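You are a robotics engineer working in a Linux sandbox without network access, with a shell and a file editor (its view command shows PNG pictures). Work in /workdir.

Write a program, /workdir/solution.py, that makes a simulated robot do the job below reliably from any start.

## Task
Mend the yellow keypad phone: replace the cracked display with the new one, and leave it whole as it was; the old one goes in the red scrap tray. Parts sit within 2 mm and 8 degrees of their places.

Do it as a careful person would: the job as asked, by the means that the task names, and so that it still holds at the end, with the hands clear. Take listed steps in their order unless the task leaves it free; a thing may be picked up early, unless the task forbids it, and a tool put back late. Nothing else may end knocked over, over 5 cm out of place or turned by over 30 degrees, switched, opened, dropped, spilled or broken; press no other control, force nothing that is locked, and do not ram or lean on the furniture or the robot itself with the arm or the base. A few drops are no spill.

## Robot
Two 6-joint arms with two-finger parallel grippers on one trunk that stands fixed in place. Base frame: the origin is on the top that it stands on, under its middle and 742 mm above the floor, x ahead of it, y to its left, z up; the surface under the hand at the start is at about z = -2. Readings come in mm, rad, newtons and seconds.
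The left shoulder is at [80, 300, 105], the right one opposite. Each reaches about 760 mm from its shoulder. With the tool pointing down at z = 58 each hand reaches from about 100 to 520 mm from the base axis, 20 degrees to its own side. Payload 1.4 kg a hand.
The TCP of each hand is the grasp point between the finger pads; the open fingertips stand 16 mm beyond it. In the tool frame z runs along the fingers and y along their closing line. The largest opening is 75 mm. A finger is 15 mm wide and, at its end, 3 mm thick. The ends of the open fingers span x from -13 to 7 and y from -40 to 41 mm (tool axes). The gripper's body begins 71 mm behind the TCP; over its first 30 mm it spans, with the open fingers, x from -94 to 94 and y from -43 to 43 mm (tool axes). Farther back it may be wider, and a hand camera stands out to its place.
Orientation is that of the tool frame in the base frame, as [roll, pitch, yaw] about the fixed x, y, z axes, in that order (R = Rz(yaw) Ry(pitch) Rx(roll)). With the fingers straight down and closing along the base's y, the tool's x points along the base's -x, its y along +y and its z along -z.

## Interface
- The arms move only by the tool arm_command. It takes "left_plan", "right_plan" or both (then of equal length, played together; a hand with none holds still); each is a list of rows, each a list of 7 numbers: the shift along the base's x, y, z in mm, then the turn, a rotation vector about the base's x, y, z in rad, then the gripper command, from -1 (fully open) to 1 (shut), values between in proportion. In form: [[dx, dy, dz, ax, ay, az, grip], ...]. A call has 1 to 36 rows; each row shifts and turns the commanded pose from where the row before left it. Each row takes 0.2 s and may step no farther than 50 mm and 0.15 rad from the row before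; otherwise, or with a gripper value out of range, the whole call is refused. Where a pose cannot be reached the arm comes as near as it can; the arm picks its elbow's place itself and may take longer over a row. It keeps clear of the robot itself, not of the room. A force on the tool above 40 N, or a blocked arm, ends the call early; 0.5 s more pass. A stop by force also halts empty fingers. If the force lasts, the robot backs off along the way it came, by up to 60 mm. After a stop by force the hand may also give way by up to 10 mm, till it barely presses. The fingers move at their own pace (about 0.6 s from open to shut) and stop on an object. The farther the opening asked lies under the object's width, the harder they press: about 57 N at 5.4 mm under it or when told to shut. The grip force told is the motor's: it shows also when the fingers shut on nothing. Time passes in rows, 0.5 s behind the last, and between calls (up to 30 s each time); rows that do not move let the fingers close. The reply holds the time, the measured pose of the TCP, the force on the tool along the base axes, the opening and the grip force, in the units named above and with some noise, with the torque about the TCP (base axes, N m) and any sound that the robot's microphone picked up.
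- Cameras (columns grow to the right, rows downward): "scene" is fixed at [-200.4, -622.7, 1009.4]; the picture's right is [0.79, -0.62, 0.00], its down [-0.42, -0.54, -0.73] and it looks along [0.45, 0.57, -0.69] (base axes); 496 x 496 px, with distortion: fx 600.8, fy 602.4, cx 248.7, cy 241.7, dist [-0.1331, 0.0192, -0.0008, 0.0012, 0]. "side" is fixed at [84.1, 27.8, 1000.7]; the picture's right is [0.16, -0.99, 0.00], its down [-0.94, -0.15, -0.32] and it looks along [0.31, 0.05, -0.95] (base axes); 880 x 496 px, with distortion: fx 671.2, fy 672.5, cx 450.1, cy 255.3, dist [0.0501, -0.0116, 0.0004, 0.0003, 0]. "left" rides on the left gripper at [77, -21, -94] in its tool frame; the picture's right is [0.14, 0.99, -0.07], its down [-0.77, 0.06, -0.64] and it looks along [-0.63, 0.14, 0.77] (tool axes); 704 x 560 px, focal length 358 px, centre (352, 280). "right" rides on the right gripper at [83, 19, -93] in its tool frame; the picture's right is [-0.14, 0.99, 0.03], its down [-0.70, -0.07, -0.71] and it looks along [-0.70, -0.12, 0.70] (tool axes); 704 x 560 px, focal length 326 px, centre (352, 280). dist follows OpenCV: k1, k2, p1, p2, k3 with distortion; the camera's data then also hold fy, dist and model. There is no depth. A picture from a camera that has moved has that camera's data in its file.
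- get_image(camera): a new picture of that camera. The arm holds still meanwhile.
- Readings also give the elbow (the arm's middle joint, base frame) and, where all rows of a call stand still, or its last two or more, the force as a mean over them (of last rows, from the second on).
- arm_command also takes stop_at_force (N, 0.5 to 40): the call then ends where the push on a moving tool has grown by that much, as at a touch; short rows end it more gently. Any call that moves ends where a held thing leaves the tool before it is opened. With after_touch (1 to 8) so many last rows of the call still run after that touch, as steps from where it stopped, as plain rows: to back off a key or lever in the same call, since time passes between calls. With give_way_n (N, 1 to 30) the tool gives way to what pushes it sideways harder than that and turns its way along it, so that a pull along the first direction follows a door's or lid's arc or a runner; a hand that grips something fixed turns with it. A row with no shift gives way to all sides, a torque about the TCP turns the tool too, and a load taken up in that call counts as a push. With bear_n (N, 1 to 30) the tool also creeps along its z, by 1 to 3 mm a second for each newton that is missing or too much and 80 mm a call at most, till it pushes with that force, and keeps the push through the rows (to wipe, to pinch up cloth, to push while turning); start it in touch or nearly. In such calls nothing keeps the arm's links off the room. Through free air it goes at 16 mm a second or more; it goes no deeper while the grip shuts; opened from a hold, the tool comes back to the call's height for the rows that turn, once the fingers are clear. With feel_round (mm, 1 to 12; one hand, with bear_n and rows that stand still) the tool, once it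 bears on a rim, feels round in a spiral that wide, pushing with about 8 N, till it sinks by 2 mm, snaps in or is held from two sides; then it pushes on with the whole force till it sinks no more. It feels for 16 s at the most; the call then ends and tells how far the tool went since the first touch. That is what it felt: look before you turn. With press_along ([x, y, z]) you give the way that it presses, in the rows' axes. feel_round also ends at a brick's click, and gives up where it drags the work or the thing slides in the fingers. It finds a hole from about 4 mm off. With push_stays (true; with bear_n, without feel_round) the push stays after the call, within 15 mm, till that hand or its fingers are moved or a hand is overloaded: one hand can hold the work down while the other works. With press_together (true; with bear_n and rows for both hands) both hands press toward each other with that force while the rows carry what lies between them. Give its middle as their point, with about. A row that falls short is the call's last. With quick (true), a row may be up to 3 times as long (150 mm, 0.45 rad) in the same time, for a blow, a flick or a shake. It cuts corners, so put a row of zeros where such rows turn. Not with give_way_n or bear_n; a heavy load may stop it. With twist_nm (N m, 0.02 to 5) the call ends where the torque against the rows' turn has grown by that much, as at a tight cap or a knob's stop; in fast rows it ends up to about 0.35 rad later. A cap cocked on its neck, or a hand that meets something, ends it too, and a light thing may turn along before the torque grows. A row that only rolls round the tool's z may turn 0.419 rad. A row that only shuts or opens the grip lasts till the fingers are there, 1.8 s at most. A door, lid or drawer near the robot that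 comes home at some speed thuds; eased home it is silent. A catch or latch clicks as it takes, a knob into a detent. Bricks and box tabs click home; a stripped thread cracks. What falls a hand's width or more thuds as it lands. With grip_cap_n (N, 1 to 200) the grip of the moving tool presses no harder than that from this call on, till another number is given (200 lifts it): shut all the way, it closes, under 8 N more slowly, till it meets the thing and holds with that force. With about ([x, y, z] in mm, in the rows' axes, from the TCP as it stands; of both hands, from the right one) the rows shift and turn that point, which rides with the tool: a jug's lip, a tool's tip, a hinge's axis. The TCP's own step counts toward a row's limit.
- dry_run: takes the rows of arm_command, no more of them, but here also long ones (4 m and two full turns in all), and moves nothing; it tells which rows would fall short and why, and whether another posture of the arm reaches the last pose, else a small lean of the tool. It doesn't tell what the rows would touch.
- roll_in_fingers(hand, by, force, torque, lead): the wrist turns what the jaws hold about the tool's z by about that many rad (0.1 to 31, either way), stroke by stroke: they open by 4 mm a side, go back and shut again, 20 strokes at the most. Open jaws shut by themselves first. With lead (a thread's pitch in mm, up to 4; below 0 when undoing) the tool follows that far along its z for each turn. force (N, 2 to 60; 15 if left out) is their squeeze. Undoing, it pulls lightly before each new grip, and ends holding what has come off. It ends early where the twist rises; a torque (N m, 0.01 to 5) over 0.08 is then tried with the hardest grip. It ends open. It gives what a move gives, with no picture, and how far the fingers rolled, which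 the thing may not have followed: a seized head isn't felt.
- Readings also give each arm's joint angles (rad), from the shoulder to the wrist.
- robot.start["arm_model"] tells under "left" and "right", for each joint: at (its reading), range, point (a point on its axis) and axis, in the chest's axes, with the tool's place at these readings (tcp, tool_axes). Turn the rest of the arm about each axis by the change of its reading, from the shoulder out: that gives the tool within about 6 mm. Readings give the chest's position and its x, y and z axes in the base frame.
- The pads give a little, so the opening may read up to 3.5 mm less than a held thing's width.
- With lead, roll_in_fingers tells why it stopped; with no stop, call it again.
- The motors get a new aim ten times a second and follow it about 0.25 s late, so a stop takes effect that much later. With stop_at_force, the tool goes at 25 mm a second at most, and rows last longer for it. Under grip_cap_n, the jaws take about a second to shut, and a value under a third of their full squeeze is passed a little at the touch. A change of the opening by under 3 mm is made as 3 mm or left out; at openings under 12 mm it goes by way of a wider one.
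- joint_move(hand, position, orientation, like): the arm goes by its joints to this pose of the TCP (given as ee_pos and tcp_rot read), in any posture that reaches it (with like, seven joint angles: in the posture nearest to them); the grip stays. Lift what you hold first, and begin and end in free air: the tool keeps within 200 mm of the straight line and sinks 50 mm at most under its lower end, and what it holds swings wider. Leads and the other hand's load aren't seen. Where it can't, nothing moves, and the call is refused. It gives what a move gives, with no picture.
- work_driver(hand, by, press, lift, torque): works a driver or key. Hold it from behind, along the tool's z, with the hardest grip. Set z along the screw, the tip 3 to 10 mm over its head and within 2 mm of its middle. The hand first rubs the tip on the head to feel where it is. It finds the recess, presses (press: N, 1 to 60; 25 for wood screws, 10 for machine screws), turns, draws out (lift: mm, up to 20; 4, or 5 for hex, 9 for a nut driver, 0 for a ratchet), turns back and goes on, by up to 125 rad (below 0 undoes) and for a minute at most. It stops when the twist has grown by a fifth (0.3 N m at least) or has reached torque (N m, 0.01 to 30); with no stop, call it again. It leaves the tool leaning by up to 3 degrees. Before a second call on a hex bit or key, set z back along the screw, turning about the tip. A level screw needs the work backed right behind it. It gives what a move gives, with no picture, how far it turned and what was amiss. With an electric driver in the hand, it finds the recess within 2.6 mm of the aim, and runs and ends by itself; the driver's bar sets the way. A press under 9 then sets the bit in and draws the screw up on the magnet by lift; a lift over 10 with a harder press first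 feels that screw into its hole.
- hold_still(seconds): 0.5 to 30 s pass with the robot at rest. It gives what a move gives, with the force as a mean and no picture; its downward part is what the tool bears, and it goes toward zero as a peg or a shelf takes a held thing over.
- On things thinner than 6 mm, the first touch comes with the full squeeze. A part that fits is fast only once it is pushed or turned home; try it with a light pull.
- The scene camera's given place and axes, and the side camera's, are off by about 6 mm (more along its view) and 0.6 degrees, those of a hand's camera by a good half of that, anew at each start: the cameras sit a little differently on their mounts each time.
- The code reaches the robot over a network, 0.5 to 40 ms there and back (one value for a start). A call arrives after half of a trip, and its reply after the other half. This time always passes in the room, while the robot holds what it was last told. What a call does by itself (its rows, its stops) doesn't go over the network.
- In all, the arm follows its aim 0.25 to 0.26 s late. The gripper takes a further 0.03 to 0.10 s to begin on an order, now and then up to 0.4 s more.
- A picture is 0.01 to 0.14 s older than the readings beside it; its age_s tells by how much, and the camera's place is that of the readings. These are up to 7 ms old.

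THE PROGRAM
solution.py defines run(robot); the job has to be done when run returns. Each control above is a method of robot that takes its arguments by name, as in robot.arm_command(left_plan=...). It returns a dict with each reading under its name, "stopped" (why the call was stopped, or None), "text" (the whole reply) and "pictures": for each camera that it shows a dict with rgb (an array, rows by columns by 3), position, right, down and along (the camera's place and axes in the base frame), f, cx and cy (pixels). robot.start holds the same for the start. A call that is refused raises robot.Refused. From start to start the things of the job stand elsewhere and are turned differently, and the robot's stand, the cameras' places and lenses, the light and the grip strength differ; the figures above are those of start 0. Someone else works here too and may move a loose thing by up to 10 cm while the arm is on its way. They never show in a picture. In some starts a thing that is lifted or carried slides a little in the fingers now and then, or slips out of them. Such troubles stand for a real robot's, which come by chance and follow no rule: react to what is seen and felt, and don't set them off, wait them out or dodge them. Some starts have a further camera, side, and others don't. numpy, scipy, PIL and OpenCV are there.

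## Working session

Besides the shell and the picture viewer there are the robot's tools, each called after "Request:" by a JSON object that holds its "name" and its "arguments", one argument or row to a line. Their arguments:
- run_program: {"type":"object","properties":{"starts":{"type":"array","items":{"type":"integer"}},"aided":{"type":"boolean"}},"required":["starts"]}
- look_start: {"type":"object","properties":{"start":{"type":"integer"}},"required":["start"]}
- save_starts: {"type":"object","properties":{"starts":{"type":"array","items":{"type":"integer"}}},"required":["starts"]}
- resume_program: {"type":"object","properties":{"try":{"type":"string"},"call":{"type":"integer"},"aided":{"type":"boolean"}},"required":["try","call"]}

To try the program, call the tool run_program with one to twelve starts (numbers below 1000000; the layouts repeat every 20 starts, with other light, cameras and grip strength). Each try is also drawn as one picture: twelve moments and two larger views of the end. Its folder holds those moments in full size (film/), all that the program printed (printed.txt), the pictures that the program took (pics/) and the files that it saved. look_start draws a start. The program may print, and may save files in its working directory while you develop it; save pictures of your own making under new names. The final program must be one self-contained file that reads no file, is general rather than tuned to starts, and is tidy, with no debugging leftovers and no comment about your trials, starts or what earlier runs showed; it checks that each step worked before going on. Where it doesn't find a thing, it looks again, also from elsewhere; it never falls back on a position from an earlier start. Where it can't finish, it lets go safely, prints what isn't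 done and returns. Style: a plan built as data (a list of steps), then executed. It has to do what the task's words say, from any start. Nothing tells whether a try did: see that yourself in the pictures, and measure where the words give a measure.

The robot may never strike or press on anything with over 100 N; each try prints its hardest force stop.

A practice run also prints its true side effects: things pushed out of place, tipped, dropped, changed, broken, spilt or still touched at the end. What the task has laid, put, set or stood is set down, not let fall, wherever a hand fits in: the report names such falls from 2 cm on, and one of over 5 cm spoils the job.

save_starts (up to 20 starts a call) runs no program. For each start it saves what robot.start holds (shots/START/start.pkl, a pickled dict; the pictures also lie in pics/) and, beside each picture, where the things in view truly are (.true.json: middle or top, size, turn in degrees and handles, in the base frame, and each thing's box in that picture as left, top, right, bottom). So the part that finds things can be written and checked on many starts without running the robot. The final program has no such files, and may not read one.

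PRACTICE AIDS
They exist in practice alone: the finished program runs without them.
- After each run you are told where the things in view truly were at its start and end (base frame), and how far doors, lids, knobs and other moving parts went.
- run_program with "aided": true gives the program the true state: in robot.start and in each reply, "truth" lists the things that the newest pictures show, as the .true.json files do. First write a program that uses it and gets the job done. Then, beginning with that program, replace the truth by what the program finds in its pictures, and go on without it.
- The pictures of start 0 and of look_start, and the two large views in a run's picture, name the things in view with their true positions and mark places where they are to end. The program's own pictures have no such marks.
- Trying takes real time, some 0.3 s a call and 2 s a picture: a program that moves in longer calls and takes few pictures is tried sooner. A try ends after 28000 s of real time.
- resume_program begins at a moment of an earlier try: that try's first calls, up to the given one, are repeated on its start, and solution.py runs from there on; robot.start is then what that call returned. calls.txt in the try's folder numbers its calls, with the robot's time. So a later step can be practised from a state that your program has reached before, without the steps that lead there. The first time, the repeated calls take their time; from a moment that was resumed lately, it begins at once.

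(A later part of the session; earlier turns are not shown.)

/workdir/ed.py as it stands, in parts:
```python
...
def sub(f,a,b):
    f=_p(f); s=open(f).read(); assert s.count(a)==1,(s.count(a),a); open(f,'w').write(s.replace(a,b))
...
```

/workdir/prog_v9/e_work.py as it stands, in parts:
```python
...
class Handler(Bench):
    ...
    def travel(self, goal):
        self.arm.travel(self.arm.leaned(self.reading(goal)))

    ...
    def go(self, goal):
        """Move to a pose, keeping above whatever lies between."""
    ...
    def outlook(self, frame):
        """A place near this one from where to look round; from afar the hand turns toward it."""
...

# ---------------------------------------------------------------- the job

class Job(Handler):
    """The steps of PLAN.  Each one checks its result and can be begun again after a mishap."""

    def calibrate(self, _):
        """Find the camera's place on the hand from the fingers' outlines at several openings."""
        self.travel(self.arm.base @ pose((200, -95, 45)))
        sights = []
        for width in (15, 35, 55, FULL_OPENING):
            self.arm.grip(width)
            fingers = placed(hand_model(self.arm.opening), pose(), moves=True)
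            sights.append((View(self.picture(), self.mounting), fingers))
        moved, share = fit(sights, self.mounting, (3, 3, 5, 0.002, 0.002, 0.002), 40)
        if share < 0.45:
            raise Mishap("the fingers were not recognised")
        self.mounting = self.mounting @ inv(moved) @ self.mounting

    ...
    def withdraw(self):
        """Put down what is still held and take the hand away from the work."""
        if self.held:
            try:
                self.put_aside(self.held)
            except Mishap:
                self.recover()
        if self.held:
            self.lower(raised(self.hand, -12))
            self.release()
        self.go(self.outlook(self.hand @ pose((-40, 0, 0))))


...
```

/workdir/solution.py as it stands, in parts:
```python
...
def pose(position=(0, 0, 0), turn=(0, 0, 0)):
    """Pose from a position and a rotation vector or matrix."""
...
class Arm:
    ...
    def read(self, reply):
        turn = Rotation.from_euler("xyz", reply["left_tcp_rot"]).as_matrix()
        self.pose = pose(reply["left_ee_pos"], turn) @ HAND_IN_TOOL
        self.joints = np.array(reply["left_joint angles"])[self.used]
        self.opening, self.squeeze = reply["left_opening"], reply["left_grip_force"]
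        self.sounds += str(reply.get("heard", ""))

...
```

Request:
{"name": "run_program", "arguments": {
  "starts": [123,131,134,135,136,137,138,139,140,141,142,143]
}}

```text
start 123: the program ran to its end; ended at 1129 s after 556 calls; force stops 0; side effects: none; picture: runs/084_start123/film.png
truly, at the start (base frame, mm): new display middle [428.0, -78.0, 13.0], turned -105.0 degrees; keypad phone front middle [383.0, 86.0, 29.0], turned -96.0 degrees; yellow phone cover middle [383.0, 86.0, 34.0], turned -96.0 degrees; red scrap tray top [488.0, 190.0, 4.0], turned 78.0 degrees; large shield middle [403.0, -291.0, 12.0], turned -96.0 degrees; small shield middle [408.0, -238.0, 12.0], turned -96.0 degrees; front camera middle [459.0, -293.0, 13.0], turned -96.0 degrees; sim reader middle [342.0, -283.0, 13.0], turned -96.0 degrees; phone earpiece middle [454.0, -342.0, 13.0], turned -96.0 degrees; small main board middle [395.0, -366.0, 12.0], turned -96.0 degrees; blue parts mat middle [349.0, -307.0, 5.0], turned -96.0 degrees; headphone jack middle [464.0, -246.0, 13.0], turned -96.0 degrees; memory card reader middle [347.0, -234.0, 13.0], turned -96.0 degrees; rear camera middle [450.0, -390.0, 13.0], turned -96.0 degrees; vibration motor middle [290.0, -278.0, 13.0], turned -96.0 degrees; small phone frame middle [282.0, -357.0, 13.0], turned -96.0 degrees
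truly, at the end (base frame, mm): new display middle [404.0, 84.0, 28.0], turned -96.0 degrees; keypad phone front middle [383.0, 86.0, 29.0], turned -96.0 degrees; yellow phone cover middle [383.0, 86.0, 34.0], turned -96.0 degrees; cracked display middle [493.0, 191.0, 6.0], turned -105.0 degrees; red scrap tray top [488.0, 190.0, 4.0], turned 78.0 degrees; large shield middle [403.0, -291.0, 12.0], turned -96.0 degrees; small shield middle [408.0, -238.0, 12.0], turned -96.0 degrees; front camera middle [459.0, -293.0, 13.0], turned -96.0 degrees; sim reader middle [342.0, -283.0, 13.0], turned -96.0 degrees; phone earpiece middle [454.0, -342.0, 13.0], turned -96.0 degrees; small main board middle [395.0, -366.0, 12.0], turned -96.0 degrees; blue parts mat middle [349.0, -307.0, 5.0], turned -96.0 degrees; headphone jack middle [464.0, -246.0, 13.0], turned -96.0 degrees; memory card reader middle [347.0, -234.0, 13.0], turned -96.0 degrees; rear camera middle [450.0, -390.0, 13.0], turned -96.0 degrees; vibration motor middle [290.0, -278.0, 13.0], turned -96.0 degrees
The phone is mended and the cracked display lies in the tray.

start 131: the program ran to its end; ended at 1626 s after 759 calls; force stops 0; side effects: none; picture: runs/084_start131/film.png
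truly, at the start (base frame, mm): new display middle [460.0, 1.0, 5.0], turned -98.0 degrees; keypad phone front middle [364.0, 123.0, 21.0], turned -95.0 degrees; yellow phone cover middle [364.0, 123.0, 26.0], turned -95.0 degrees; red scrap tray top [441.0, 217.0, -4.0], turned -99.0 degrees; large shield middle [392.0, -255.0, 3.0], turned -95.0 degrees; small main board middle [386.0, -328.0, 3.0], turned -95.0 degrees; phone earpiece middle [451.0, -304.0, 3.0], turned -95.0 degrees; front camera middle [455.0, -256.0, 4.0], turned -95.0 degrees; rear camera middle [447.0, -352.0, 4.0], turned -95.0 degrees; red scrap tray middle [441.0, 217.0, 2.0], turned -99.0 degrees; sim reader middle [324.0, -247.0, 3.0], turned -95.0 degrees; blue parts mat middle [333.0, -271.0, -3.0], turned -95.0 degrees; small shield middle [397.0, -203.0, 3.0], turned -95.0 degrees; headphone jack middle [460.0, -211.0, 4.0], turned -95.0 degrees; memory card reader middle [329.0, -199.0, 3.0], turned -95.0 degrees; vibration motor middle [267.0, -241.0, 4.0], turned -95.0 degrees
truly, at the end (base frame, mm): new display middle [385.0, 121.0, 20.0], turned -95.0 degrees; keypad phone front middle [364.0, 123.0, 21.0], turned -95.0 degrees; yellow phone cover middle [364.0, 123.0, 26.0], turned -95.0 degrees; cracked display middle [442.0, 232.0, -2.0], turned -104.0 degrees; red scrap tray top [435.0, 232.0, -4.0], turned -106.0 degrees; large shield middle [392.0, -255.0, 3.0], turned -95.0 degrees; small main board middle [386.0, -328.0, 3.0], turned -95.0 degrees; phone earpiece middle [451.0, -304.0, 3.0], turned -95.0 degrees; front camera middle [455.0, -256.0, 4.0], turned -95.0 degrees; rear camera middle [447.0, -352.0, 4.0], turned -95.0 degrees; sim reader middle [324.0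, -247.0, 3.0], turned -95.0 degrees; blue parts mat middle [333.0, -271.0, -3.0], turned -95.0 degrees; small shield middle [397.0, -203.0, 3.0], turned -95.0 degrees; headphone jack middle [460.0, -211.0, 4.0], turned -95.0 degrees; memory card reader middle [329.0, -199.0, 3.0], turned -95.0 degrees; grey parts mat middle [364.0, -18.0, -3.0], turned -98.0 degrees
scrap cracked display: the arm stopped (stopped in row 7 (left hand): the held thing left the tool; the commanded pose is now the measured one)
scrap cracked display: something is in the way of the hand
The phone is mended and the cracked display lies in the tray.

start 134: the program ran to its end; ended at 1411 s after 649 calls; force stops 0; side effects: none; picture: runs/084_start134/film.png
truly, at the start (base frame, mm): new display middle [423.0, -89.0, 11.0], turned -95.0 degrees; keypad phone front middle [375.0, 73.0, 25.0], turned -96.0 degrees; yellow phone cover middle [375.0, 73.0, 29.0], turned -96.0 degrees; red scrap tray top [490.0, 190.0, 1.0], turned -108.0 degrees; large shield middle [395.0, -306.0, 10.0], turned -96.0 degrees; small shield middle [401.0, -255.0, 10.0], turned -96.0 degrees; front camera middle [458.0, -309.0, 11.0], turned -96.0 degrees; headphone jack middle [463.0, -264.0, 11.0], turned -96.0 degrees; sim reader middle [328.0, -296.0, 10.0], turned -96.0 degrees; memory card reader middle [333.0, -249.0, 10.0], turned -96.0 degrees; phone earpiece middle [453.0, -356.0, 11.0], turned -96.0 degrees; small main board middle [388.0, -377.0, 10.0], turned -96.0 degrees; blue parts mat middle [336.0, -320.0, 3.0], turned -96.0 degrees; rear camera middle [448.0, -403.0, 11.0], turned -96.0 degrees; vibration motor middle [271.0, -290.0, 11.0], turned -96.0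 degrees; red scrap tray middle [490.0, 190.0, 8.0], turned -108.0 degrees
truly, at the end (base frame, mm): new display middle [395.0, 71.0, 24.0], turned -96.0 degrees; keypad phone front middle [375.0, 73.0, 25.0], turned -96.0 degrees; yellow phone cover middle [375.0, 73.0, 29.0], turned -96.0 degrees; cracked display middle [493.0, 187.0, 3.0], turned -114.0 degrees; red scrap tray top [490.0, 190.0, 1.0], turned -108.0 degrees; large shield middle [395.0, -306.0, 10.0], turned -96.0 degrees; small shield middle [401.0, -255.0, 10.0], turned -96.0 degrees; front camera middle [458.0, -309.0, 11.0], turned -96.0 degrees; headphone jack middle [463.0, -264.0, 11.0], turned -96.0 degrees; sim reader middle [328.0, -296.0, 10.0], turned -96.0 degrees; memory card reader middle [333.0, -249.0, 10.0], turned -96.0 degrees; phone earpiece middle [453.0, -356.0, 11.0], turned -96.0 degrees; small main board middle [388.0, -377.0, 10.0], turned -96.0 degrees; blue parts mat middle [336.0, -320.0, 3.0], turned -96.0 degrees; rear camera middle [448.0, -403.0, 11.0], turned -96.0 degrees; vibration motor middle [271.0, -290.0, 11.0], turned -96.0 degrees
The phone is mended and the cracked display lies in the tray.

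start 135: the program ran to its end; ended at 1037 s after 512 calls; force stops 0; side effects: none; picture: runs/084_start135/film.png
truly, at the start (base frame, mm): new display middle [345.0, 62.0, 7.0], turned -100.0 degrees; keypad phone front middle [349.0, 185.0, 25.0], turned -84.0 degrees; yellow phone cover middle [349.0, 185.0, 30.0], turned -84.0 degrees; red scrap tray top [440.0, 342.0, -2.0], turned -91.0 degrees; red scrap tray middle [440.0, 342.0, 5.0], turned -91.0 degrees; small phone frame middle [334.0, -264.0, 7.0], turned -84.0 degrees; small main board middle [461.0, -248.0, 6.0], turned -84.0 degrees; blue parts mat middle [397.0, -207.0, 0.0], turned -84.0 degrees; sim reader middle [384.0, -188.0, 7.0], turned -84.0 degrees; large shield middle [453.0, -182.0, 6.0], turned -84.0 degrees; rear camera middle [526.0, -258.0, 8.0], turned -84.0 degrees; phone earpiece middle [521.0, -215.0, 7.0], turned -84.0 degrees; memory card reader middle [380.0, -144.0, 7.0], turned -84.0 degrees; small shield middle [448.0, -134.0, 6.0], turned -84.0 degrees; front camera middle [516.0, -171.0, 7.0], turned -84.0 degrees; charging port board middle [270.0, -164.0, 7.0], turned -84.0 degrees
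truly, at the end (base frame, mm): new display middle [371.0, 187.0, 24.0], turned -84.0 degrees; keypad phone front middle [349.0, 185.0, 25.0], turned -84.0 degrees; yellow phone cover middle [349.0, 185.0, 30.0], turned -84.0 degrees; cracked display middle [442.0, 342.0, 0.0], turned -93.0 degrees; red scrap tray top [440.0, 342.0, -2.0], turned -91.0 degrees; small phone frame middle [334.0, -264.0, 7.0], turned -84.0 degrees; small main board middle [461.0, -248.0, 6.0], turned -84.0 degrees; blue parts mat middle [397.0, -207.0, 0.0], turned -84.0 degrees; sim reader middle [384.0, -188.0, 7.0], turned -84.0 degrees; large shield middle [453.0, -182.0, 6.0], turned -84.0 degrees; rear camera middle [526.0, -258.0, 8.0], turned -84.0 degrees; grey parts mat middle [242.0, 50.0, 0.0], turned -100.0 degrees; phone earpiece middle [521.0, -215.0, 7.0], turned -84.0 degrees; memory card reader middle [380.0, -144.0, 7.0], turned -84.0 degrees; small shield middle [448.0, -134.0, 6.0], turned -84.0 degrees; front camera middle [516.0, -171.0, 7.0], turned -84.0 degrees
The phone is mended and the cracked display lies in the tray.

start 136: the program ran to its end; ended at 1000 s after 512 calls; force stops 0; side effects: none; picture: runs/084_start136/film.png
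truly, at the start (base frame, mm): new display middle [416.0, 72.0, 9.0], turned -79.0 degrees; yellow phone cover middle [286.0, 186.0, 31.0], turned -78.0 degrees; red scrap tray top [350.0, 331.0, -1.0], turned -76.0 degrees; red scrap tray middle [350.0, 331.0, 6.0], turned -76.0 degrees; small main board middle [438.0, -236.0, 7.0], turned -78.0 degrees; small phone frame middle [314.0, -264.0, 8.0], turned -78.0 degrees; blue parts mat middle [371.0, -200.0, 0.0], turned -78.0 degrees; rear camera middle [503.0, -241.0, 8.0], turned -78.0 degrees; sim reader middle [357.0, -181.0, 7.0], turned -78.0 degrees; large shield middle [424.0, -169.0, 7.0], turned -78.0 degrees; leaflet middle [569.0, 244.0, 128.0], turned -78.0 degrees; phone earpiece middle [494.0, -197.0, 7.0], turned -78.0 degrees; memory card reader middle [347.0, -137.0, 7.0], turned -78.0 degrees; front camera middle [485.0, -153.0, 8.0], turned -78.0 degrees; small shield middle [414.0, -121.0, 7.0], turned -78.0 degrees; headphone jack middle [476.0, -110.0, 8.0], turned -78.0 degrees
truly, at the end (base frame, mm): new display middle [308.0, 190.0, 25.0], turned -78.0 degrees; keypad phone front middle [286.0, 186.0, 26.0], turned -78.0 degrees; yellow phone cover middle [286.0, 186.0, 31.0], turned -78.0 degrees; cracked display middle [357.0, 334.0, 1.0], turned -79.0 degrees; red scrap tray top [350.0, 331.0, -1.0], turned -76.0 degrees; small main board middle [438.0, -236.0, 7.0], turned -78.0 degrees; small phone frame middle [314.0, -264.0, 8.0], turned -78.0 degrees; blue parts mat middle [371.0, -200.0, 0.0], turned -78.0 degrees; rear camera middle [503.0, -241.0, 8.0], turned -78.0 degrees; sim reader middle [357.0, -181.0, 7.0], turned -78.0 degrees; large shield middle [424.0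, -169.0, 7.0], turned -78.0 degrees; phone earpiece middle [494.0, -197.0, 7.0], turned -78.0 degrees; memory card reader middle [347.0, -137.0, 7.0], turned -78.0 degrees; front camera middle [485.0, -153.0, 8.0], turned -78.0 degrees; grey parts mat middle [327.0, 21.0, 1.0], turned -79.0 degrees; small shield middle [414.0, -121.0, 7.0], turned -78.0 degrees
The phone is mended and the cracked display lies in the tray.

start 137: the program ran to its end; ended at 1193 s after 586 calls; force stops 0; side effects: none; picture: runs/084_start137/film.png
truly, at the start (base frame, mm): new display middle [438.0, -34.0, 3.0], turned -98.0 degrees; keypad phone front middle [363.0, 116.0, 21.0], turned -98.0 degrees; yellow phone cover middle [363.0, 116.0, 26.0], turned -98.0 degrees; red scrap tray top [487.0, 233.0, -6.0], turned -90.0 degrees; large shield middle [374.0, -263.0, 3.0], turned -98.0 degrees; phone earpiece middle [430.0, -316.0, 4.0], turned -98.0 degrees; front camera middle [437.0, -267.0, 4.0], turned -98.0 degrees; small main board middle [364.0, -337.0, 3.0], turned -98.0 degrees; rear camera middle [424.0, -365.0, 4.0], turned -98.0 degrees; headphone jack middle [444.0, -221.0, 4.0], turned -98.0 degrees; small shield middle [381.0, -210.0, 3.0], turned -98.0 degrees; sim reader middle [306.0, -251.0, 3.0], turned -98.0 degrees; blue parts mat middle [314.0, -276.0, -4.0], turned -98.0 degrees; red scrap tray middle [487.0, 233.0, 1.0], turned -90.0 degrees; memory card reader middle [313.0, -203.0, 3.0], turned -98.0 degrees; small phone frame middle [238.0, -322.0, 4.0], turned -98.0 degrees
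truly, at the end (base frame, mm): new display middle [385.0, 113.0, 20.0], turned -98.0 degrees; keypad phone front middle [363.0, 116.0, 21.0], turned -98.0 degrees; yellow phone cover middle [363.0, 116.0, 26.0], turned -98.0 degrees; cracked display middle [489.0, 232.0, -4.0], turned -89.0 degrees; red scrap tray top [487.0, 233.0, -6.0], turned -90.0 degrees; large shield middle [374.0, -263.0, 3.0], turned -98.0 degrees; phone earpiece middle [430.0, -316.0, 4.0], turned -98.0 degrees; front camera middle [437.0, -267.0, 4.0], turned -98.0 degrees; small main board middle [364.0, -337.0, 3.0], turned -98.0 degrees; rear camera middle [424.0, -365.0, 4.0], turned -98.0 degrees; headphone jack middle [444.0, -221.0, 4.0], turned -98.0 degrees; small shield middle [381.0, -210.0, 3.0], turned -98.0 degrees; sim reader middle [306.0, -251.0, 3.0], turned -98.0 degrees; blue parts mat middle [314.0, -276.0, -4.0], turned -98.0 degrees; memory card reader middle [313.0, -203.0, 3.0], turned -98.0 degrees; small phone frame middle [238.0, -322.0, 4.0], turned -98.0 degrees
park cradle: the arm stopped (stopped in row 4 (left hand): the held thing left the tool; the commanded pose is now the measured one)
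The phone is mended and the cracked display lies in the tray.

start 138: the program ran to its end; ended at 960 s after 502 calls; force stops 0; side effects: none; picture: runs/084_start138/film.png
truly, at the start (base frame, mm): new display middle [350.0, -35.0, 8.0], turned -97.0 degrees; keypad phone front middle [298.0, 117.0, 25.0], turned -90.0 degrees; yellow phone cover middle [298.0, 117.0, 29.0], turned -90.0 degrees; red scrap tray top [400.0, 267.0, -1.0], turned -71.0 degrees; phone earpiece middle [416.0, -299.0, 8.0], turned -90.0 degrees; red scrap tray middle [400.0, 267.0, 6.0], turned -71.0 degrees; front camera middle [416.0, -255.0, 8.0], turned -90.0 degrees; rear camera middle [415.0, -343.0, 9.0], turned -90.0 degrees; large shield middle [357.0, -259.0, 8.0], turned -90.0 degrees; small main board middle [357.0, -326.0, 8.0], turned -90.0 degrees; headphone jack middle [416.0, -213.0, 8.0], turned -90.0 degrees; small shield middle [357.0, -211.0, 8.0], turned -90.0 degrees; sim reader middle [293.0, -257.0, 8.0], turned -90.0 degrees; blue parts mat middle [303.0, -278.0, 1.0], turned -90.0 degrees; memory card reader middle [293.0, -213.0, 8.0], turned -90.0 degrees; vibration motor middle [239.0, -257.0, 8.0], turned -90.0 degrees
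truly, at the end (base frame, mm): new display middle [319.0, 116.0, 24.0], turned -90.0 degrees; keypad phone front middle [298.0, 117.0, 25.0], turned -90.0 degrees; yellow phone cover middle [298.0, 117.0, 29.0], turned -90.0 degrees; cracked display middle [404.0, 269.0, 1.0], turned -72.0 degrees; red scrap tray top [400.0, 267.0, -1.0], turned -71.0 degrees; phone earpiece middle [416.0, -299.0, 8.0], turned -90.0 degrees; front camera middle [416.0, -255.0, 8.0], turned -90.0 degrees; rear camera middle [415.0, -343.0, 9.0], turned -90.0 degrees; large shield middle [357.0, -259.0, 8.0], turned -90.0 degrees; small main board middle [357.0, -326.0, 8.0], turned -90.0 degrees; headphone jack middle [416.0, -213.0, 8.0], turned -90.0 degrees; small shield middle [357.0, -211.0, 8.0], turned -90.0 degrees; sim reader middle [293.0, -257.0, 8.0], turned -90.0 degrees; blue parts mat middle [303.0, -278.0, 1.0], turned -90.0 degrees; memory card reader middle [293.0, -213.0, 8.0], turned -90.0 degrees; vibration motor middle [239.0, -257.0, 8.0], turned -90.0 degrees
The phone is mended and the cracked display lies in the tray.

start 139: the program ran to its end; ended at 1113 s after 572 calls; force stops 0; side effects: none; picture: runs/084_start139/film.png
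truly, at the start (base frame, mm): new display middle [366.0, -32.0, 6.0], turned -104.0 degrees; yellow phone cover middle [283.0, 113.0, 26.0], turned -92.0 degrees; red scrap tray top [353.0, 254.0, -2.0], turned -111.0 degrees; phone earpiece middle [387.0, -306.0, 8.0], turned -92.0 degrees; front camera middle [388.0, -263.0, 8.0], turned -92.0 degrees; rear camera middle [385.0, -350.0, 9.0], turned -92.0 degrees; red scrap tray middle [353.0, 254.0, 4.0], turned -111.0 degrees; headphone jack middle [390.0, -222.0, 8.0], turned -92.0 degrees; large shield middle [329.0, -265.0, 7.0], turned -92.0 degrees; small main board middle [327.0, -331.0, 7.0], turned -92.0 degrees; small shield middle [331.0, -218.0, 7.0], turned -92.0 degrees; sim reader middle [266.0, -261.0, 8.0], turned -92.0 degrees; blue parts mat middle [275.0, -282.0, 0.0], turned -92.0 degrees; memory card reader middle [267.0, -217.0, 8.0], turned -92.0 degrees; vibration motor middle [212.0, -259.0, 8.0], turned -92.0 degrees; small phone frame middle [209.0, -329.0, 8.0], turned -92.0 degrees
truly, at the end (base frame, mm): new display middle [303.0, 112.0, 21.0], turned -92.0 degrees; keypad phone front middle [283.0, 113.0, 21.0], turned -92.0 degrees; yellow phone cover middle [283.0, 113.0, 26.0], turned -92.0 degrees; cracked display middle [357.0, 253.0, 0.0], turned -110.0 degrees; red scrap tray top [353.0, 254.0, -2.0], turned -111.0 degrees; phone earpiece middle [387.0, -306.0, 8.0], turned -92.0 degrees; front camera middle [388.0, -263.0, 8.0], turned -92.0 degrees; rear camera middle [385.0, -350.0, 9.0], turned -92.0 degrees; headphone jack middle [390.0, -222.0, 8.0], turned -92.0 degrees; large shield middle [329.0, -265.0, 7.0], turned -92.0 degrees; small main board middle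 [327.0, -331.0, 7.0], turned -92.0 degrees; small shield middle [331.0, -218.0, 7.0], turned -92.0 degrees; sim reader middle [266.0, -261.0, 8.0], turned -92.0 degrees; blue parts mat middle [275.0, -282.0, 0.0], turned -92.0 degrees; grey parts mat middle [267.0, -38.0, -1.0], turned -104.0 degrees; memory card reader middle [267.0, -217.0, 8.0], turned -92.0 degrees
lay_in new display: the arm stopped (stopped in row 10 (left hand): the held thing left the tool; the commanded pose is now the measured one)
The phone is mended and the cracked display lies in the tray.

start 140: the program ran to its end; ended at 925 s after 489 calls; force stops 0; side effects: none; picture: runs/084_start140/film.png
truly, at the start (base frame, mm): new display middle [440.0, 91.0, 11.0], turned -90.0 degrees; keypad phone front middle [360.0, 244.0, 27.0], turned -86.0 degrees; yellow phone cover middle [360.0, 244.0, 31.0], turned -86.0 degrees; red scrap tray top [424.0, 398.0, 2.0], turned -93.0 degrees; small main board middle [445.0, -197.0, 11.0], turned -86.0 degrees; small phone frame middle [333.0, -206.0, 11.0], turned -86.0 degrees; red scrap tray middle [424.0, 398.0, 9.0], turned -93.0 degrees; rear camera middle [503.0, -211.0, 12.0], turned -86.0 degrees; blue parts mat middle [391.0, -150.0, 4.0], turned -86.0 degrees; phone earpiece middle [500.0, -165.0, 11.0], turned -86.0 degrees; sim reader middle [380.0, -128.0, 11.0], turned -86.0 degrees; large shield middle [441.0, -126.0, 11.0], turned -86.0 degrees; vibration motor middle [328.0, -132.0, 11.0], turned -86.0 degrees; front camera middle [497.0, -119.0, 11.0], turned -86.0 degrees; leaflet middle [638.0, 277.0, 128.0], turned -85.0 degrees; memory card reader middle [377.0, -82.0, 11.0], turned -86.0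 degrees
truly, at the end (base frame, mm): new display middle [381.0, 246.0, 26.0], turned -86.0 degrees; keypad phone front middle [360.0, 244.0, 27.0], turned -86.0 degrees; yellow phone cover middle [360.0, 244.0, 31.0], turned -86.0 degrees; cracked display middle [427.0, 399.0, 4.0], turned -95.0 degrees; red scrap tray top [424.0, 398.0, 2.0], turned -93.0 degrees; small main board middle [445.0, -197.0, 11.0], turned -86.0 degrees; small phone frame middle [333.0, -206.0, 11.0], turned -86.0 degrees; rear camera middle [503.0, -211.0, 12.0], turned -86.0 degrees; blue parts mat middle [391.0, -150.0, 4.0], turned -86.0 degrees; phone earpiece middle [500.0, -165.0, 11.0], turned -86.0 degrees; sim reader middle [380.0, -128.0, 11.0], turned -86.0 degrees; large shield middle [441.0, -126.0, 11.0], turned -86.0 degrees; vibration motor middle [328.0, -132.0, 11.0], turned -86.0 degrees; grey parts mat middle [352.0, 59.0, 4.0], turned -90.0 degrees; red scrap tray middle [424.0, 398.0, 9.0], turned -93.0 degrees; front camera middle [497.0, -119.0, 11.0], turned -86.0 degrees
The phone is mended and the cracked display lies in the tray.

start 141: the program ran to its end; ended at 1003 s after 527 calls; force stops 0; side effects: none; picture: runs/084_start141/film.png
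truly, at the start (base frame, mm): new display middle [338.0, -2.0, 11.0], turned -84.0 degrees; keypad phone front middle [314.0, 113.0, 26.0], turned -95.0 degrees; yellow phone cover middle [314.0, 113.0, 30.0], turned -95.0 degrees; red scrap tray top [433.0, 250.0, 2.0], turned -82.0 degrees; phone earpiece middle [387.0, -313.0, 11.0], turned -95.0 degrees; front camera middle [391.0, -266.0, 11.0], turned -95.0 degrees; red scrap tray middle [433.0, 250.0, 8.0], turned -82.0 degrees; rear camera middle [382.0, -359.0, 11.0], turned -95.0 degrees; headphone jack middle [395.0, -222.0, 11.0], turned -95.0 degrees; large shield middle [335.0, -265.0, 10.0], turned -95.0 degrees; small main board middle [328.0, -336.0, 10.0], turned -95.0 degrees; small shield middle [340.0, -215.0, 10.0], turned -95.0 degrees; sim reader middle [274.0, -257.0, 11.0], turned -95.0 degrees; blue parts mat middle [282.0, -280.0, 3.0], turned -95.0 degrees; memory card reader middle [279.0, -211.0, 11.0], turned -95.0 degrees; vibration motor middle [223.0, -253.0, 11.0], turned -95.0 degrees
truly, at the end (base frame, mm): new display middle [334.0, 111.0, 25.0], turned -96.0 degrees; keypad phone front middle [314.0, 113.0, 26.0], turned -95.0 degrees; yellow phone cover middle [314.0, 113.0, 30.0], turned -95.0 degrees; cracked display middle [437.0, 249.0, 4.0], turned -78.0 degrees; red scrap tray top [433.0, 250.0, 2.0], turned -82.0 degrees; phone earpiece middle [387.0, -313.0, 11.0], turned -95.0 degrees; front camera middle [391.0, -266.0, 11.0], turned -95.0 degrees; rear camera middle [382.0, -359.0, 11.0], turned -95.0 degrees; headphone jack middle [395.0, -222.0, 11.0], turned -95.0 degrees; large shield middle [335.0, -265.0, 10.0], turned -95.0 degrees; small main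 board middle [328.0, -336.0, 10.0], turned -95.0 degrees; small shield middle [340.0, -215.0, 10.0], turned -95.0 degrees; sim reader middle [274.0, -257.0, 11.0], turned -95.0 degrees; blue parts mat middle [282.0, -280.0, 3.0], turned -95.0 degrees; memory card reader middle [279.0, -211.0, 11.0], turned -95.0 degrees; grey parts mat middle [239.0, -41.0, 3.0], turned -84.0 degrees
The phone is mended and the cracked display lies in the tray.

start 142: the program ran to its end; ended at 985 s after 510 calls; force stops 0; side effects: none; picture: runs/084_start142/film.png
truly, at the start (base frame, mm): new display middle [426.0, -15.0, 5.0], turned -95.0 degrees; keypad phone front middle [366.0, 121.0, 20.0], turned -97.0 degrees; yellow phone cover middle [366.0, 121.0, 24.0], turned -97.0 degrees; red scrap tray top [454.0, 276.0, -4.0], turned -106.0 degrees; phone earpiece middle [431.0, -306.0, 4.0], turned -97.0 degrees; large shield middle [378.0, -259.0, 4.0], turned -97.0 degrees; front camera middle [437.0, -262.0, 4.0], turned -97.0 degrees; small main board middle [370.0, -326.0, 4.0], turned -97.0 degrees; rear camera middle [426.0, -350.0, 5.0], turned -97.0 degrees; red scrap tray middle [454.0, 276.0, 2.0], turned -106.0 degrees; headphone jack middle [442.0, -221.0, 4.0], turned -97.0 degrees; small shield middle [384.0, -211.0, 4.0], turned -97.0 degrees; sim reader middle [315.0, -249.0, 4.0], turned -97.0 degrees; blue parts mat middle [322.0, -271.0, -3.0], turned -97.0 degrees; memory card reader middle [321.0, -205.0, 4.0], turned -97.0 degrees; vibration motor middle [262.0, -243.0, 4.0], turned -97.0 degrees
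truly, at the end (base frame, mm): new display middle [387.0, 119.0, 19.0], turned -97.0 degrees; keypad phone front middle [366.0, 121.0, 20.0], turned -97.0 degrees; yellow phone cover middle [366.0, 121.0, 24.0], turned -97.0 degrees; cracked display middle [457.0, 275.0, -2.0], turned -106.0 degrees; red scrap tray top [454.0, 276.0, -4.0], turned -106.0 degrees; phone earpiece middle [431.0, -306.0, 4.0], turned -97.0 degrees; large shield middle [378.0, -259.0, 4.0], turned -97.0 degrees; front camera middle [437.0, -262.0, 4.0], turned -97.0 degrees; small main board middle [370.0, -326.0, 4.0], turned -97.0 degrees; rear camera middle [426.0, -350.0, 5.0], turned -97.0 degrees; headphone jack middle [442.0, -221.0, 4.0], turned -97.0 degrees; small shield middle [384.0, -211.0, 4.0], turned -97.0 degrees; sim reader middle [315.0, -249.0, 4.0], turned -97.0 degrees; blue parts mat middle [322.0, -271.0, -3.0], turned -97.0 degrees; memory card reader middle [321.0, -205.0, 4.0], turned -97.0 degrees; vibration motor middle [262.0, -243.0, 4.0], turned -97.0 degrees
The phone is mended and the cracked display lies in the tray.

start 143: the program ran to its end; ended at 1306 s after 667 calls; force stops 0; side effects: none; picture: runs/084_start143/film.png
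truly, at the start (base frame, mm): new display middle [428.0, -78.0, 13.0], turned -105.0 degrees; keypad phone front middle [383.0, 86.0, 29.0], turned -96.0 degrees; yellow phone cover middle [383.0, 86.0, 34.0], turned -96.0 degrees; red scrap tray top [488.0, 190.0, 4.0], turned 78.0 degrees; large shield middle [403.0, -291.0, 12.0], turned -96.0 degrees; small shield middle [408.0, -238.0, 12.0], turned -96.0 degrees; front camera middle [459.0, -293.0, 13.0], turned -96.0 degrees; sim reader middle [342.0, -283.0, 13.0], turned -96.0 degrees; phone earpiece middle [454.0, -342.0, 13.0], turned -96.0 degrees; small main board middle [395.0, -366.0, 12.0], turned -96.0 degrees; blue parts mat middle [349.0, -307.0, 5.0], turned -96.0 degrees; headphone jack middle [464.0, -246.0, 13.0], turned -96.0 degrees; memory card reader middle [347.0, -234.0, 13.0], turned -96.0 degrees; rear camera middle [450.0, -390.0, 13.0], turned -96.0 degrees; vibration motor middle [290.0, -278.0, 13.0], turned -96.0 degrees; small phone frame middle [282.0, -357.0, 13.0], turned -96.0 degrees
truly, at the end (base frame, mm): new display middle [404.0, 84.0, 28.0], turned -96.0 degrees; keypad phone front middle [383.0, 86.0, 29.0], turned -96.0 degrees; yellow phone cover middle [383.0, 86.0, 34.0], turned -96.0 degrees; cracked display middle [491.0, 193.0, 6.0], turned -105.0 degrees; red scrap tray top [488.0, 190.0, 4.0], turned 78.0 degrees; large shield middle [403.0, -291.0, 12.0], turned -96.0 degrees; small shield middle [408.0, -238.0, 12.0], turned -96.0 degrees; front camera middle [459.0, -293.0, 13.0], turned -96.0 degrees; sim reader middle [342.0, -283.0, 13.0], turned -96.0 degrees; phone earpiece middle [454.0, -342.0, 13.0], turned -96.0 degrees; small main board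 middle [395.0, -366.0, 12.0], turned -96.0 degrees; blue parts mat middle [349.0, -307.0, 5.0], turned -96.0 degrees; headphone jack middle [464.0, -246.0, 13.0], turned -96.0 degrees; memory card reader middle [347.0, -234.0, 13.0], turned -96.0 degrees; rear camera middle [450.0, -390.0, 13.0], turned -96.0 degrees; vibration motor middle [290.0, -278.0, 13.0], turned -96.0 degrees
park board: the arm stopped (stopped in row 8 (left hand): the held thing left the tool; the commanded pose is now the measured one)
mount board: the arm stopped (stopped in row 6 (left hand): the held thing left the tool; the commanded pose is now the measured one)
mount board: the arm stopped (stopped in row 6 (left hand): the held thing left the tool; the commanded pose is now the measured one)
The phone is mended and the cracked display lies in the tray.
```

```bash
cd /workdir && rm -rf prog_v9 && cp -r prog prog_v9 && awk '/== scrap/{f=1} /== lay_in/{f=0} f' runs/084_start131/debug.txt | tr -s ' ' | grep -v -E "travel|settle| grip [0-9]" | cut -c1-190 | head -90
```

```text
267 520 == scrap cracked display
267 520 grasp cracked display
274 535 see [0.9] hand-part [ 0.09 -0.34 14.02 -0.07 -0.35 -0.22]
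277 542 see [0.91] hand-part [-0.93 0.26 0.72 -0.67 0.04 -0.12]
277 542 lift cracked display
279 545 see [0.87, 0.91] hold [-0.87 0.13 0.7 -0.41 -0.14 -0.23] seat [-0.61 0.2 11.69 -0.64 0.08 0.17]
279 545 approach scrap tray
281 549 HEARD None stopped in row 7 (left hand): the held thing left the tool; the commanded pose is now the measured one [-1.6, 0.2, -0.1]
281 549 !! MISHAP the arm stopped (stopped in row 7 (left hand): the held thing left the tool; the commanded pose is now the measured one) 
281 549 recover
284 554 == scrap cracked display
284 554 approach cracked display
288 557 grasp cracked display
289 558 approach cracked display
291 560 drag from [49. 46. 17. 28. -3. -1.] 1.5 by [-48. 8.] D 12.0
291 560 touch [49. 44. 20.]
296 571 see hand [47.99 43.95 32.03 0.12 0.17 -1.77] bias [ 1. -0.11 0.35 -1.97 0.26 -2.36]
298 580 lowered [ 0.76 -0.9 1.64 -0.15 -0.23 0.25]
300 588 recover
303 595 approach cracked display
306 598 drag from [ 20. 52. 7. -23. -3. -11.] 0.0 by [-49. -1.] D 10.5
306 598 touch [20. 53. 11.]
310 606 see [0.84] hand [ 18.64 51.7 23.16 -0.22 -0.25 -10.47] bias [ 0.01 -1.28 0.28 -1.95 0.11 -2.54]
312 610 see [0.83] hand [ 20.09 54.03 23.81 0.02 0.2 -10.48] bias [ 0.16 -1.16 0.12 -1.91 0.2 -2.47]
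314 618 lowered [ 1.64 1.03 2.46 -0.04 -0.2 0.18]
316 627 recover
319 634 approach cracked display
321 635 drag from [ -7. 52. 7. -23. -3. -10.] 7.5 by [-16. -0.] D 10.5
321 635 touch [-7. 54. 10.]
325 643 see [0.75, 0.75] hand [-7.34 53.14 23.8 -0.01 -0.09 -9.16] bias [ 0.1 -1.37 0.32 -1.93 0.09 -2.59]
327 652 lowered [-0.16 0.08 2.76 0.23 -0.14 -0.09]
329 660 recover
332 667 approach cracked display
334 669 drag from [-26. 54. 6. -22. -2. -8.] 7.5 by [-100. 3.] D 12.0
334 669 touch [-26. 56. 10.]
338 677 see [0.86] hand [-27.2 54.67 21.44 0.1 -0.03 -7.76] bias [ 0.49 -1.09 0.06 -1.9 0.09 -2.57]
340 686 lowered [ 0.86 -0.29 3.22 -0.35 -0.15 0.14]
342 695 recover
345 701 approach cracked display
347 703 grip_for [ 8.56 -1.2 -1.6 ] False
352 718 see [0.86, 0.56, 0.97] hand-part [10.16 -1.84 15.51 -0.01 -1.73 -0.73]
361 747 see [0.87, 0.54, 0.98] hand-part [10.21 -1.79 15.06 0.38 -0.32 0.12]
365 761 !! MISHAP something is in the way of the hand 
365 761 recover
368 768 == scrap cracked display
368 768 approach cracked display
370 770 grasp cracked display
371 771 approach cracked display
373 773 drag from [-50. 58. 4. -20. -2. -4.] 1.5 by [-100. 1.] D 12.0
373 773 touch [-50. 60. 8.]
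379 788 see hand [-49.6 59.67 19.5 0.02 -0. -3.9 ] bias [ 0.21 -1.5 0.23 -1.77 0.01 -2.6 ]
381 797 lowered [ 0.25 0.19 4.43 0.23 0.17 -0.17]
383 806 recover
386 812 approach cracked display
388 814 drag from [-62. 60. 4. -19. -1. -3.] 0.0 by [-80. -7.] D 12.0
388 814 touch [-62. 62. 8.]
392 822 see hand [-61.2 61.63 20.41 0.07 0.1 -2.35] bias [ 0.66 -1.24 0.33 -1.75 0.07 -2.49]
394 831 lowered [-0.55 0.73 3.81 0.29 0.1 -0.15]
396 840 recover
399 846 approach cracked display
401 848 drag from [-74. 59. 5. -20. -1. -1.] 0.0 by [-64. 0.] P 12.0
401 848 touch [-39. 65. 3.]
406 858 see hand [-38.76 65.19 15.98 -0.19 -0.13 -0.35] bias [ 0.43 -1.75 0.21 -1.68 -0.08 -2.67]
409 870 lowered [ 0.08 -0.15 -4.22 0.08 0.23 0.01]
411 884 recover
414 891 approach cracked display
419 897 drag from [-103. 63. -0. 0. 0. -1.] 0.0 by [ -0. -16.] D 12.0
419 897 touch [-103. 63. 4.]
423 905 see hand [-103.25 63.16 15.27 0.17 0.04 -1.28] bias [ 0.12 -1.63 0.19 -1.77 -0.06 -2.45]
426 917 lowered [ 0.17 -0.46 -0.95 -0.1 -0.13 0.06]
428 925 recover
431 932 approach cracked display
434 935 grip_for [11.42 0. -1.6 ] False
438 943 see [0.8, 1.0] hand-part [ 9.92 -0.05 13.48 0.17 0.1 -0.24]
441 952 see [0.82, 1.0] hand-part [10.85 -0.39 0.31 0.06 -0.18 -0.03]
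443 954 see [0.83, 1.0] hand-part [10.94 0.06 0.33 0.14 -0.35 0.22]
443 954 lift cracked display
445 957 see [1.0] hold [11.06 0.11 0.01 0.17 0.28 0.13]
445 957 approach scrap tray
448 963 spot scrap tray 0.73 0 [ 63.42 117.99 4. 0. 0. -9. ]
450 964 spot scrap tray 0.7 0 [ 66.32 116.17 4. 0. 0. -9. ]
450 964 set_down
455 980 lowered [ 0.97 0.32 -0.17 0.29 -0.06 -0.06]
455 980 release
458 984 see [0.92, 0.92] hand-part [11.76 2.75 9.11 0.4 0.05 0.52]
458 984 approach scrap tray
461 987 spot scrap tray 0.72 0 [ 66.34 115.77 4. 0. 0. -9. ]
462 987 see [0.86, 0.86] hand-part [-1.31 0.93 46.9 0.07 -0.2 0.19]
```

```bash
cd /workdir && grep "==" runs/084_start134/debug.txt | tr -s ' ' | tr '\n' ';'; echo; grep -h "misfit.*free" runs/084_start*/debug.txt | tr -s ' ' | sed 's/^ *[0-9]* [0-9]* misfit //' | python -c "
import sys,re,numpy as np
np.set_printoptions(precision=2,suppress=True)
D={}
for l in sys.stdin:
    n,v=l.split(' free '); D.setdefault(n,[]).append(np.array(v.strip().strip('[]').split(),float))
for n,v in D.items(): print(n,len(v),np.abs(v).max(0))
"
```

```text
 1 0 == calibrate; 10 8 == measure; 32 52 == survey; 47 86 == park cover; 94 159 == park battery;117 207 == park antenna;161 289 == park speaker;195 356 == park cradle;256 499 == park board;310 649 == scrap cracked display;339 710 == lay_in new display;434 942 == mount board;473 1039 == snap_on cradle;514 1131 == snap_on speaker;546 1195 == snap_on antenna;577 1256 == mount battery;609 1322 == snap_on cover;
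new display 12 [0.26 0.41 0.06 0.   0.   0.36]
board 12 [0.35 0.29 0.04 0.   0.   0.15]
cradle 12 [0.33 0.28 0.03 0.   0.   0.43]
speaker 12 [0.17 0.12 0.01 0.   0.   0.39]
antenna 12 [0.11 0.09 0.03 0.   0.   0.68]
battery 12 [0.37 0.25 0.06 0.   0.   0.32]
cover 12 [0.12 0.06 0.05 0.   0.   0.28]
```

View /workdir/runs/084_start131/film.png

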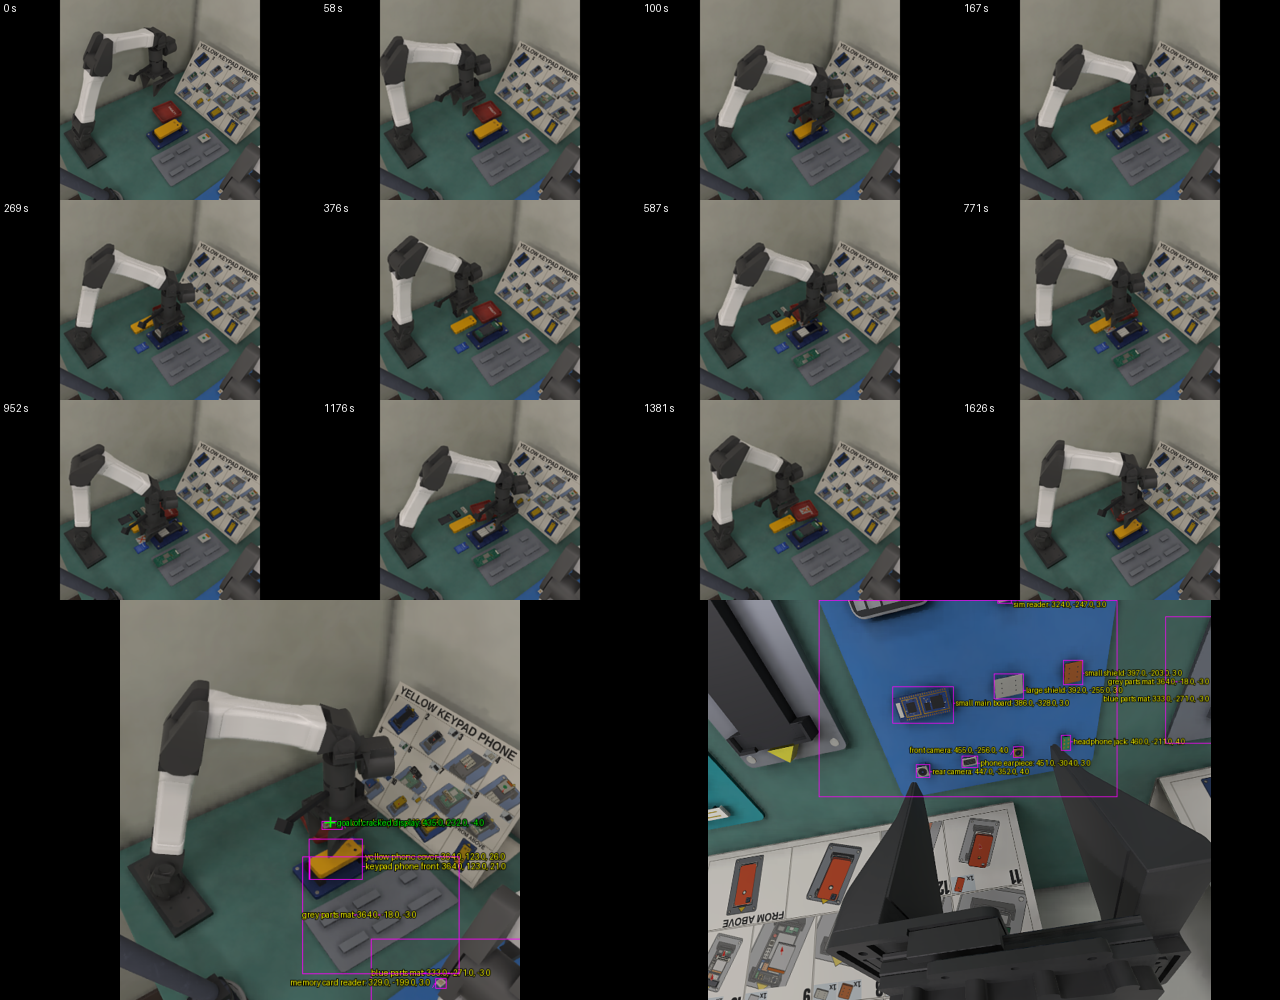

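```bash
cd /workdir && cat > tmp/e.py <<'E'
from ed import *
sub('prog/e_work.py','''# ---------------------------------------------------------------- the job

class Job''','''# ---------------------------------------------------------------- the job

ALOFT = pose((200, -95, 45))    # a place of the hand well above the bench, from the arm's base


class Job''')
sub('prog/e_work.py','''        self.travel(self.arm.base @ pose((200, -95, 45)))
        sights = []''','''        self.travel(self.arm.base @ ALOFT)
        sights = []''')
sub('prog/e_work.py','''        self.go(self.outlook(self.hand @ pose((-40, 0, 0))))
''','''        self.go(self.arm.base @ ALOFT)
''')
E
python - < tmp/e.py && ./build.sh final && awk 'length>100' solution.py; wc -l solution.py; grep -n -i -E "open\(|pickle|debug|trial|start [0-9]|truth|print\(" solution.py; grep -n "#" solution.py | grep -v -- "-----" | cut -c1-150; cat > tmp/t.py <<'E'
import ast,re
src=open('solution.py').read(); t=ast.parse(src)
names=[n.name for n in ast.walk(t) if isinstance(n,(ast.FunctionDef,ast.ClassDef))]+[x.id for n in t.body if isinstance(n,ast.Assign) for tg in n.targets for x in ast.walk(tg) if isinstance(x,ast.Name)]+[a.asname or a.name for n in t.body if isinstance(n,(ast.Import,ast.ImportFrom)) for a in n.names]
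print('unused:',[n for n in names if len(re.findall(r'\b'+n+r'\b',src))<2])
E
python - < tmp/t.py; md5sum solution.py
```

```text
1716 solution.py
1700:            print(f"{title}: {mishap}")
1714:        print("Not done:", ", ".join(" ".join(step) for step in steps))
1716:        print("The phone is mended and the cracked display lies in the tray.")
21:# Each step is a method of Job and what it works on.
120:# Only the differences between these colours are used, so a cast does no harm.
131:# A convex solid.  Its outline counts by `weight`; higher layers hide lower ones.
133:LOOSE_LAYER = 10    # loose parts begin here, above all that is seated
158:# The phone's parts as they sit in the jig, at nominal size: the origin is on the
159:# table under the phone's middle, and x points to the jig's arrow.
220:# The tray and a rib of the parts mat, each about the middle of the face that bears things.
228:MAT_ROUND_RIB = np.array([250, 36])     # how far the mat may extend along and across a rib
230:# One finger in the hand frame, with its inner face at y = 0, and the gripper above it.
235:FINGER_END = np.array([(-7, 0, 0), (0, 0, 0), (7, 0, 0), (13, 0, 6), (0, 4, 22)])   # needs room
256:    rests_at: float = 0.0       # usual height of the origin above the table
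257:    handle: tuple = (0, 0, 0)   # where the fingertips go in a good grip
258:    leeway: float = 0.0         # by how much that height may be missed
260:    pull: float = 0.0           # the most that it takes to open the catch of its seat, if any
261:    prying: float = 0.0         # torque (N mm) that lifts one side first during that pull
262:    leverage: float = 0.0       # for that pull it is gripped this much nearer to its end
263:    entry: float = 0.0          # height above its seat at which it is clear of it
264:    rib_places: tuple = (0,)    # where along a rib it may be laid
265:    underside: list = None      # its model upside down, if it may be taken that way
267:    fallen: bool = False        # it may lie on other things and aslant
268:    misses: int = 0             # grips that have failed since it was last lifted
269:    tried: tuple = ()           # places (middle, radius) where it lay or was to go since then
270:    load: tuple = ()            # parts that have come along with it
325:# Halves the part of a colour difference that light and shade can explain.
594:STIFFNESS = np.array([80, 80, 80, 10, 10, 10]) * 1e3    # of the joints, N mm per rad
595:LEAST_BEND, STEADY_BEND = 0.5, 0.85     # of the elbow; a straighter one is not exact
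596:GREATEST_SAG = 11.0                     # of the hand in free air
597:SWAY = np.array([1, 1, -1, 1, 1, 1])    # neighbouring joints sway against each other
767:# Places in the jig's frame from where the bench round it is overlooked.
780:        self.mounting = inv(self.arm.pose) @ camera     # the camera in the hand frame
781:        self.bias = np.zeros(6)                         # of the arm's readings
788:        self.hold = None                                # the held part in the hand frame
789:        self.latched = True                             # the phone in its jig
958:            # The window under a display's seat looks like a display's face.
1001:GENTLE_SQUEEZE = 7.5        # does not flip a thin part that is caught by one edge only
1002:TABLE_MARGIN = (13, 19)     # before and beside a part that is laid on the table
1132:        with suppress(Mishap):      # the jolt of the snap may stop the arm
1328:        if part.name == "cover":    # it hides the rest
1335:            with suppress(Mishap):      # little of the jig may show
1433:                    seen = seen @ pose((offset(rib.pose, seen)[0], 0, 0))   # its ends may be hidden
1548:ALOFT = pose((200, -95, 45))    # a place of the hand well above the bench, from the arm's base
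unused: []
fe02cca572df57bb79cfb1ddd6b574df  solution.py
```

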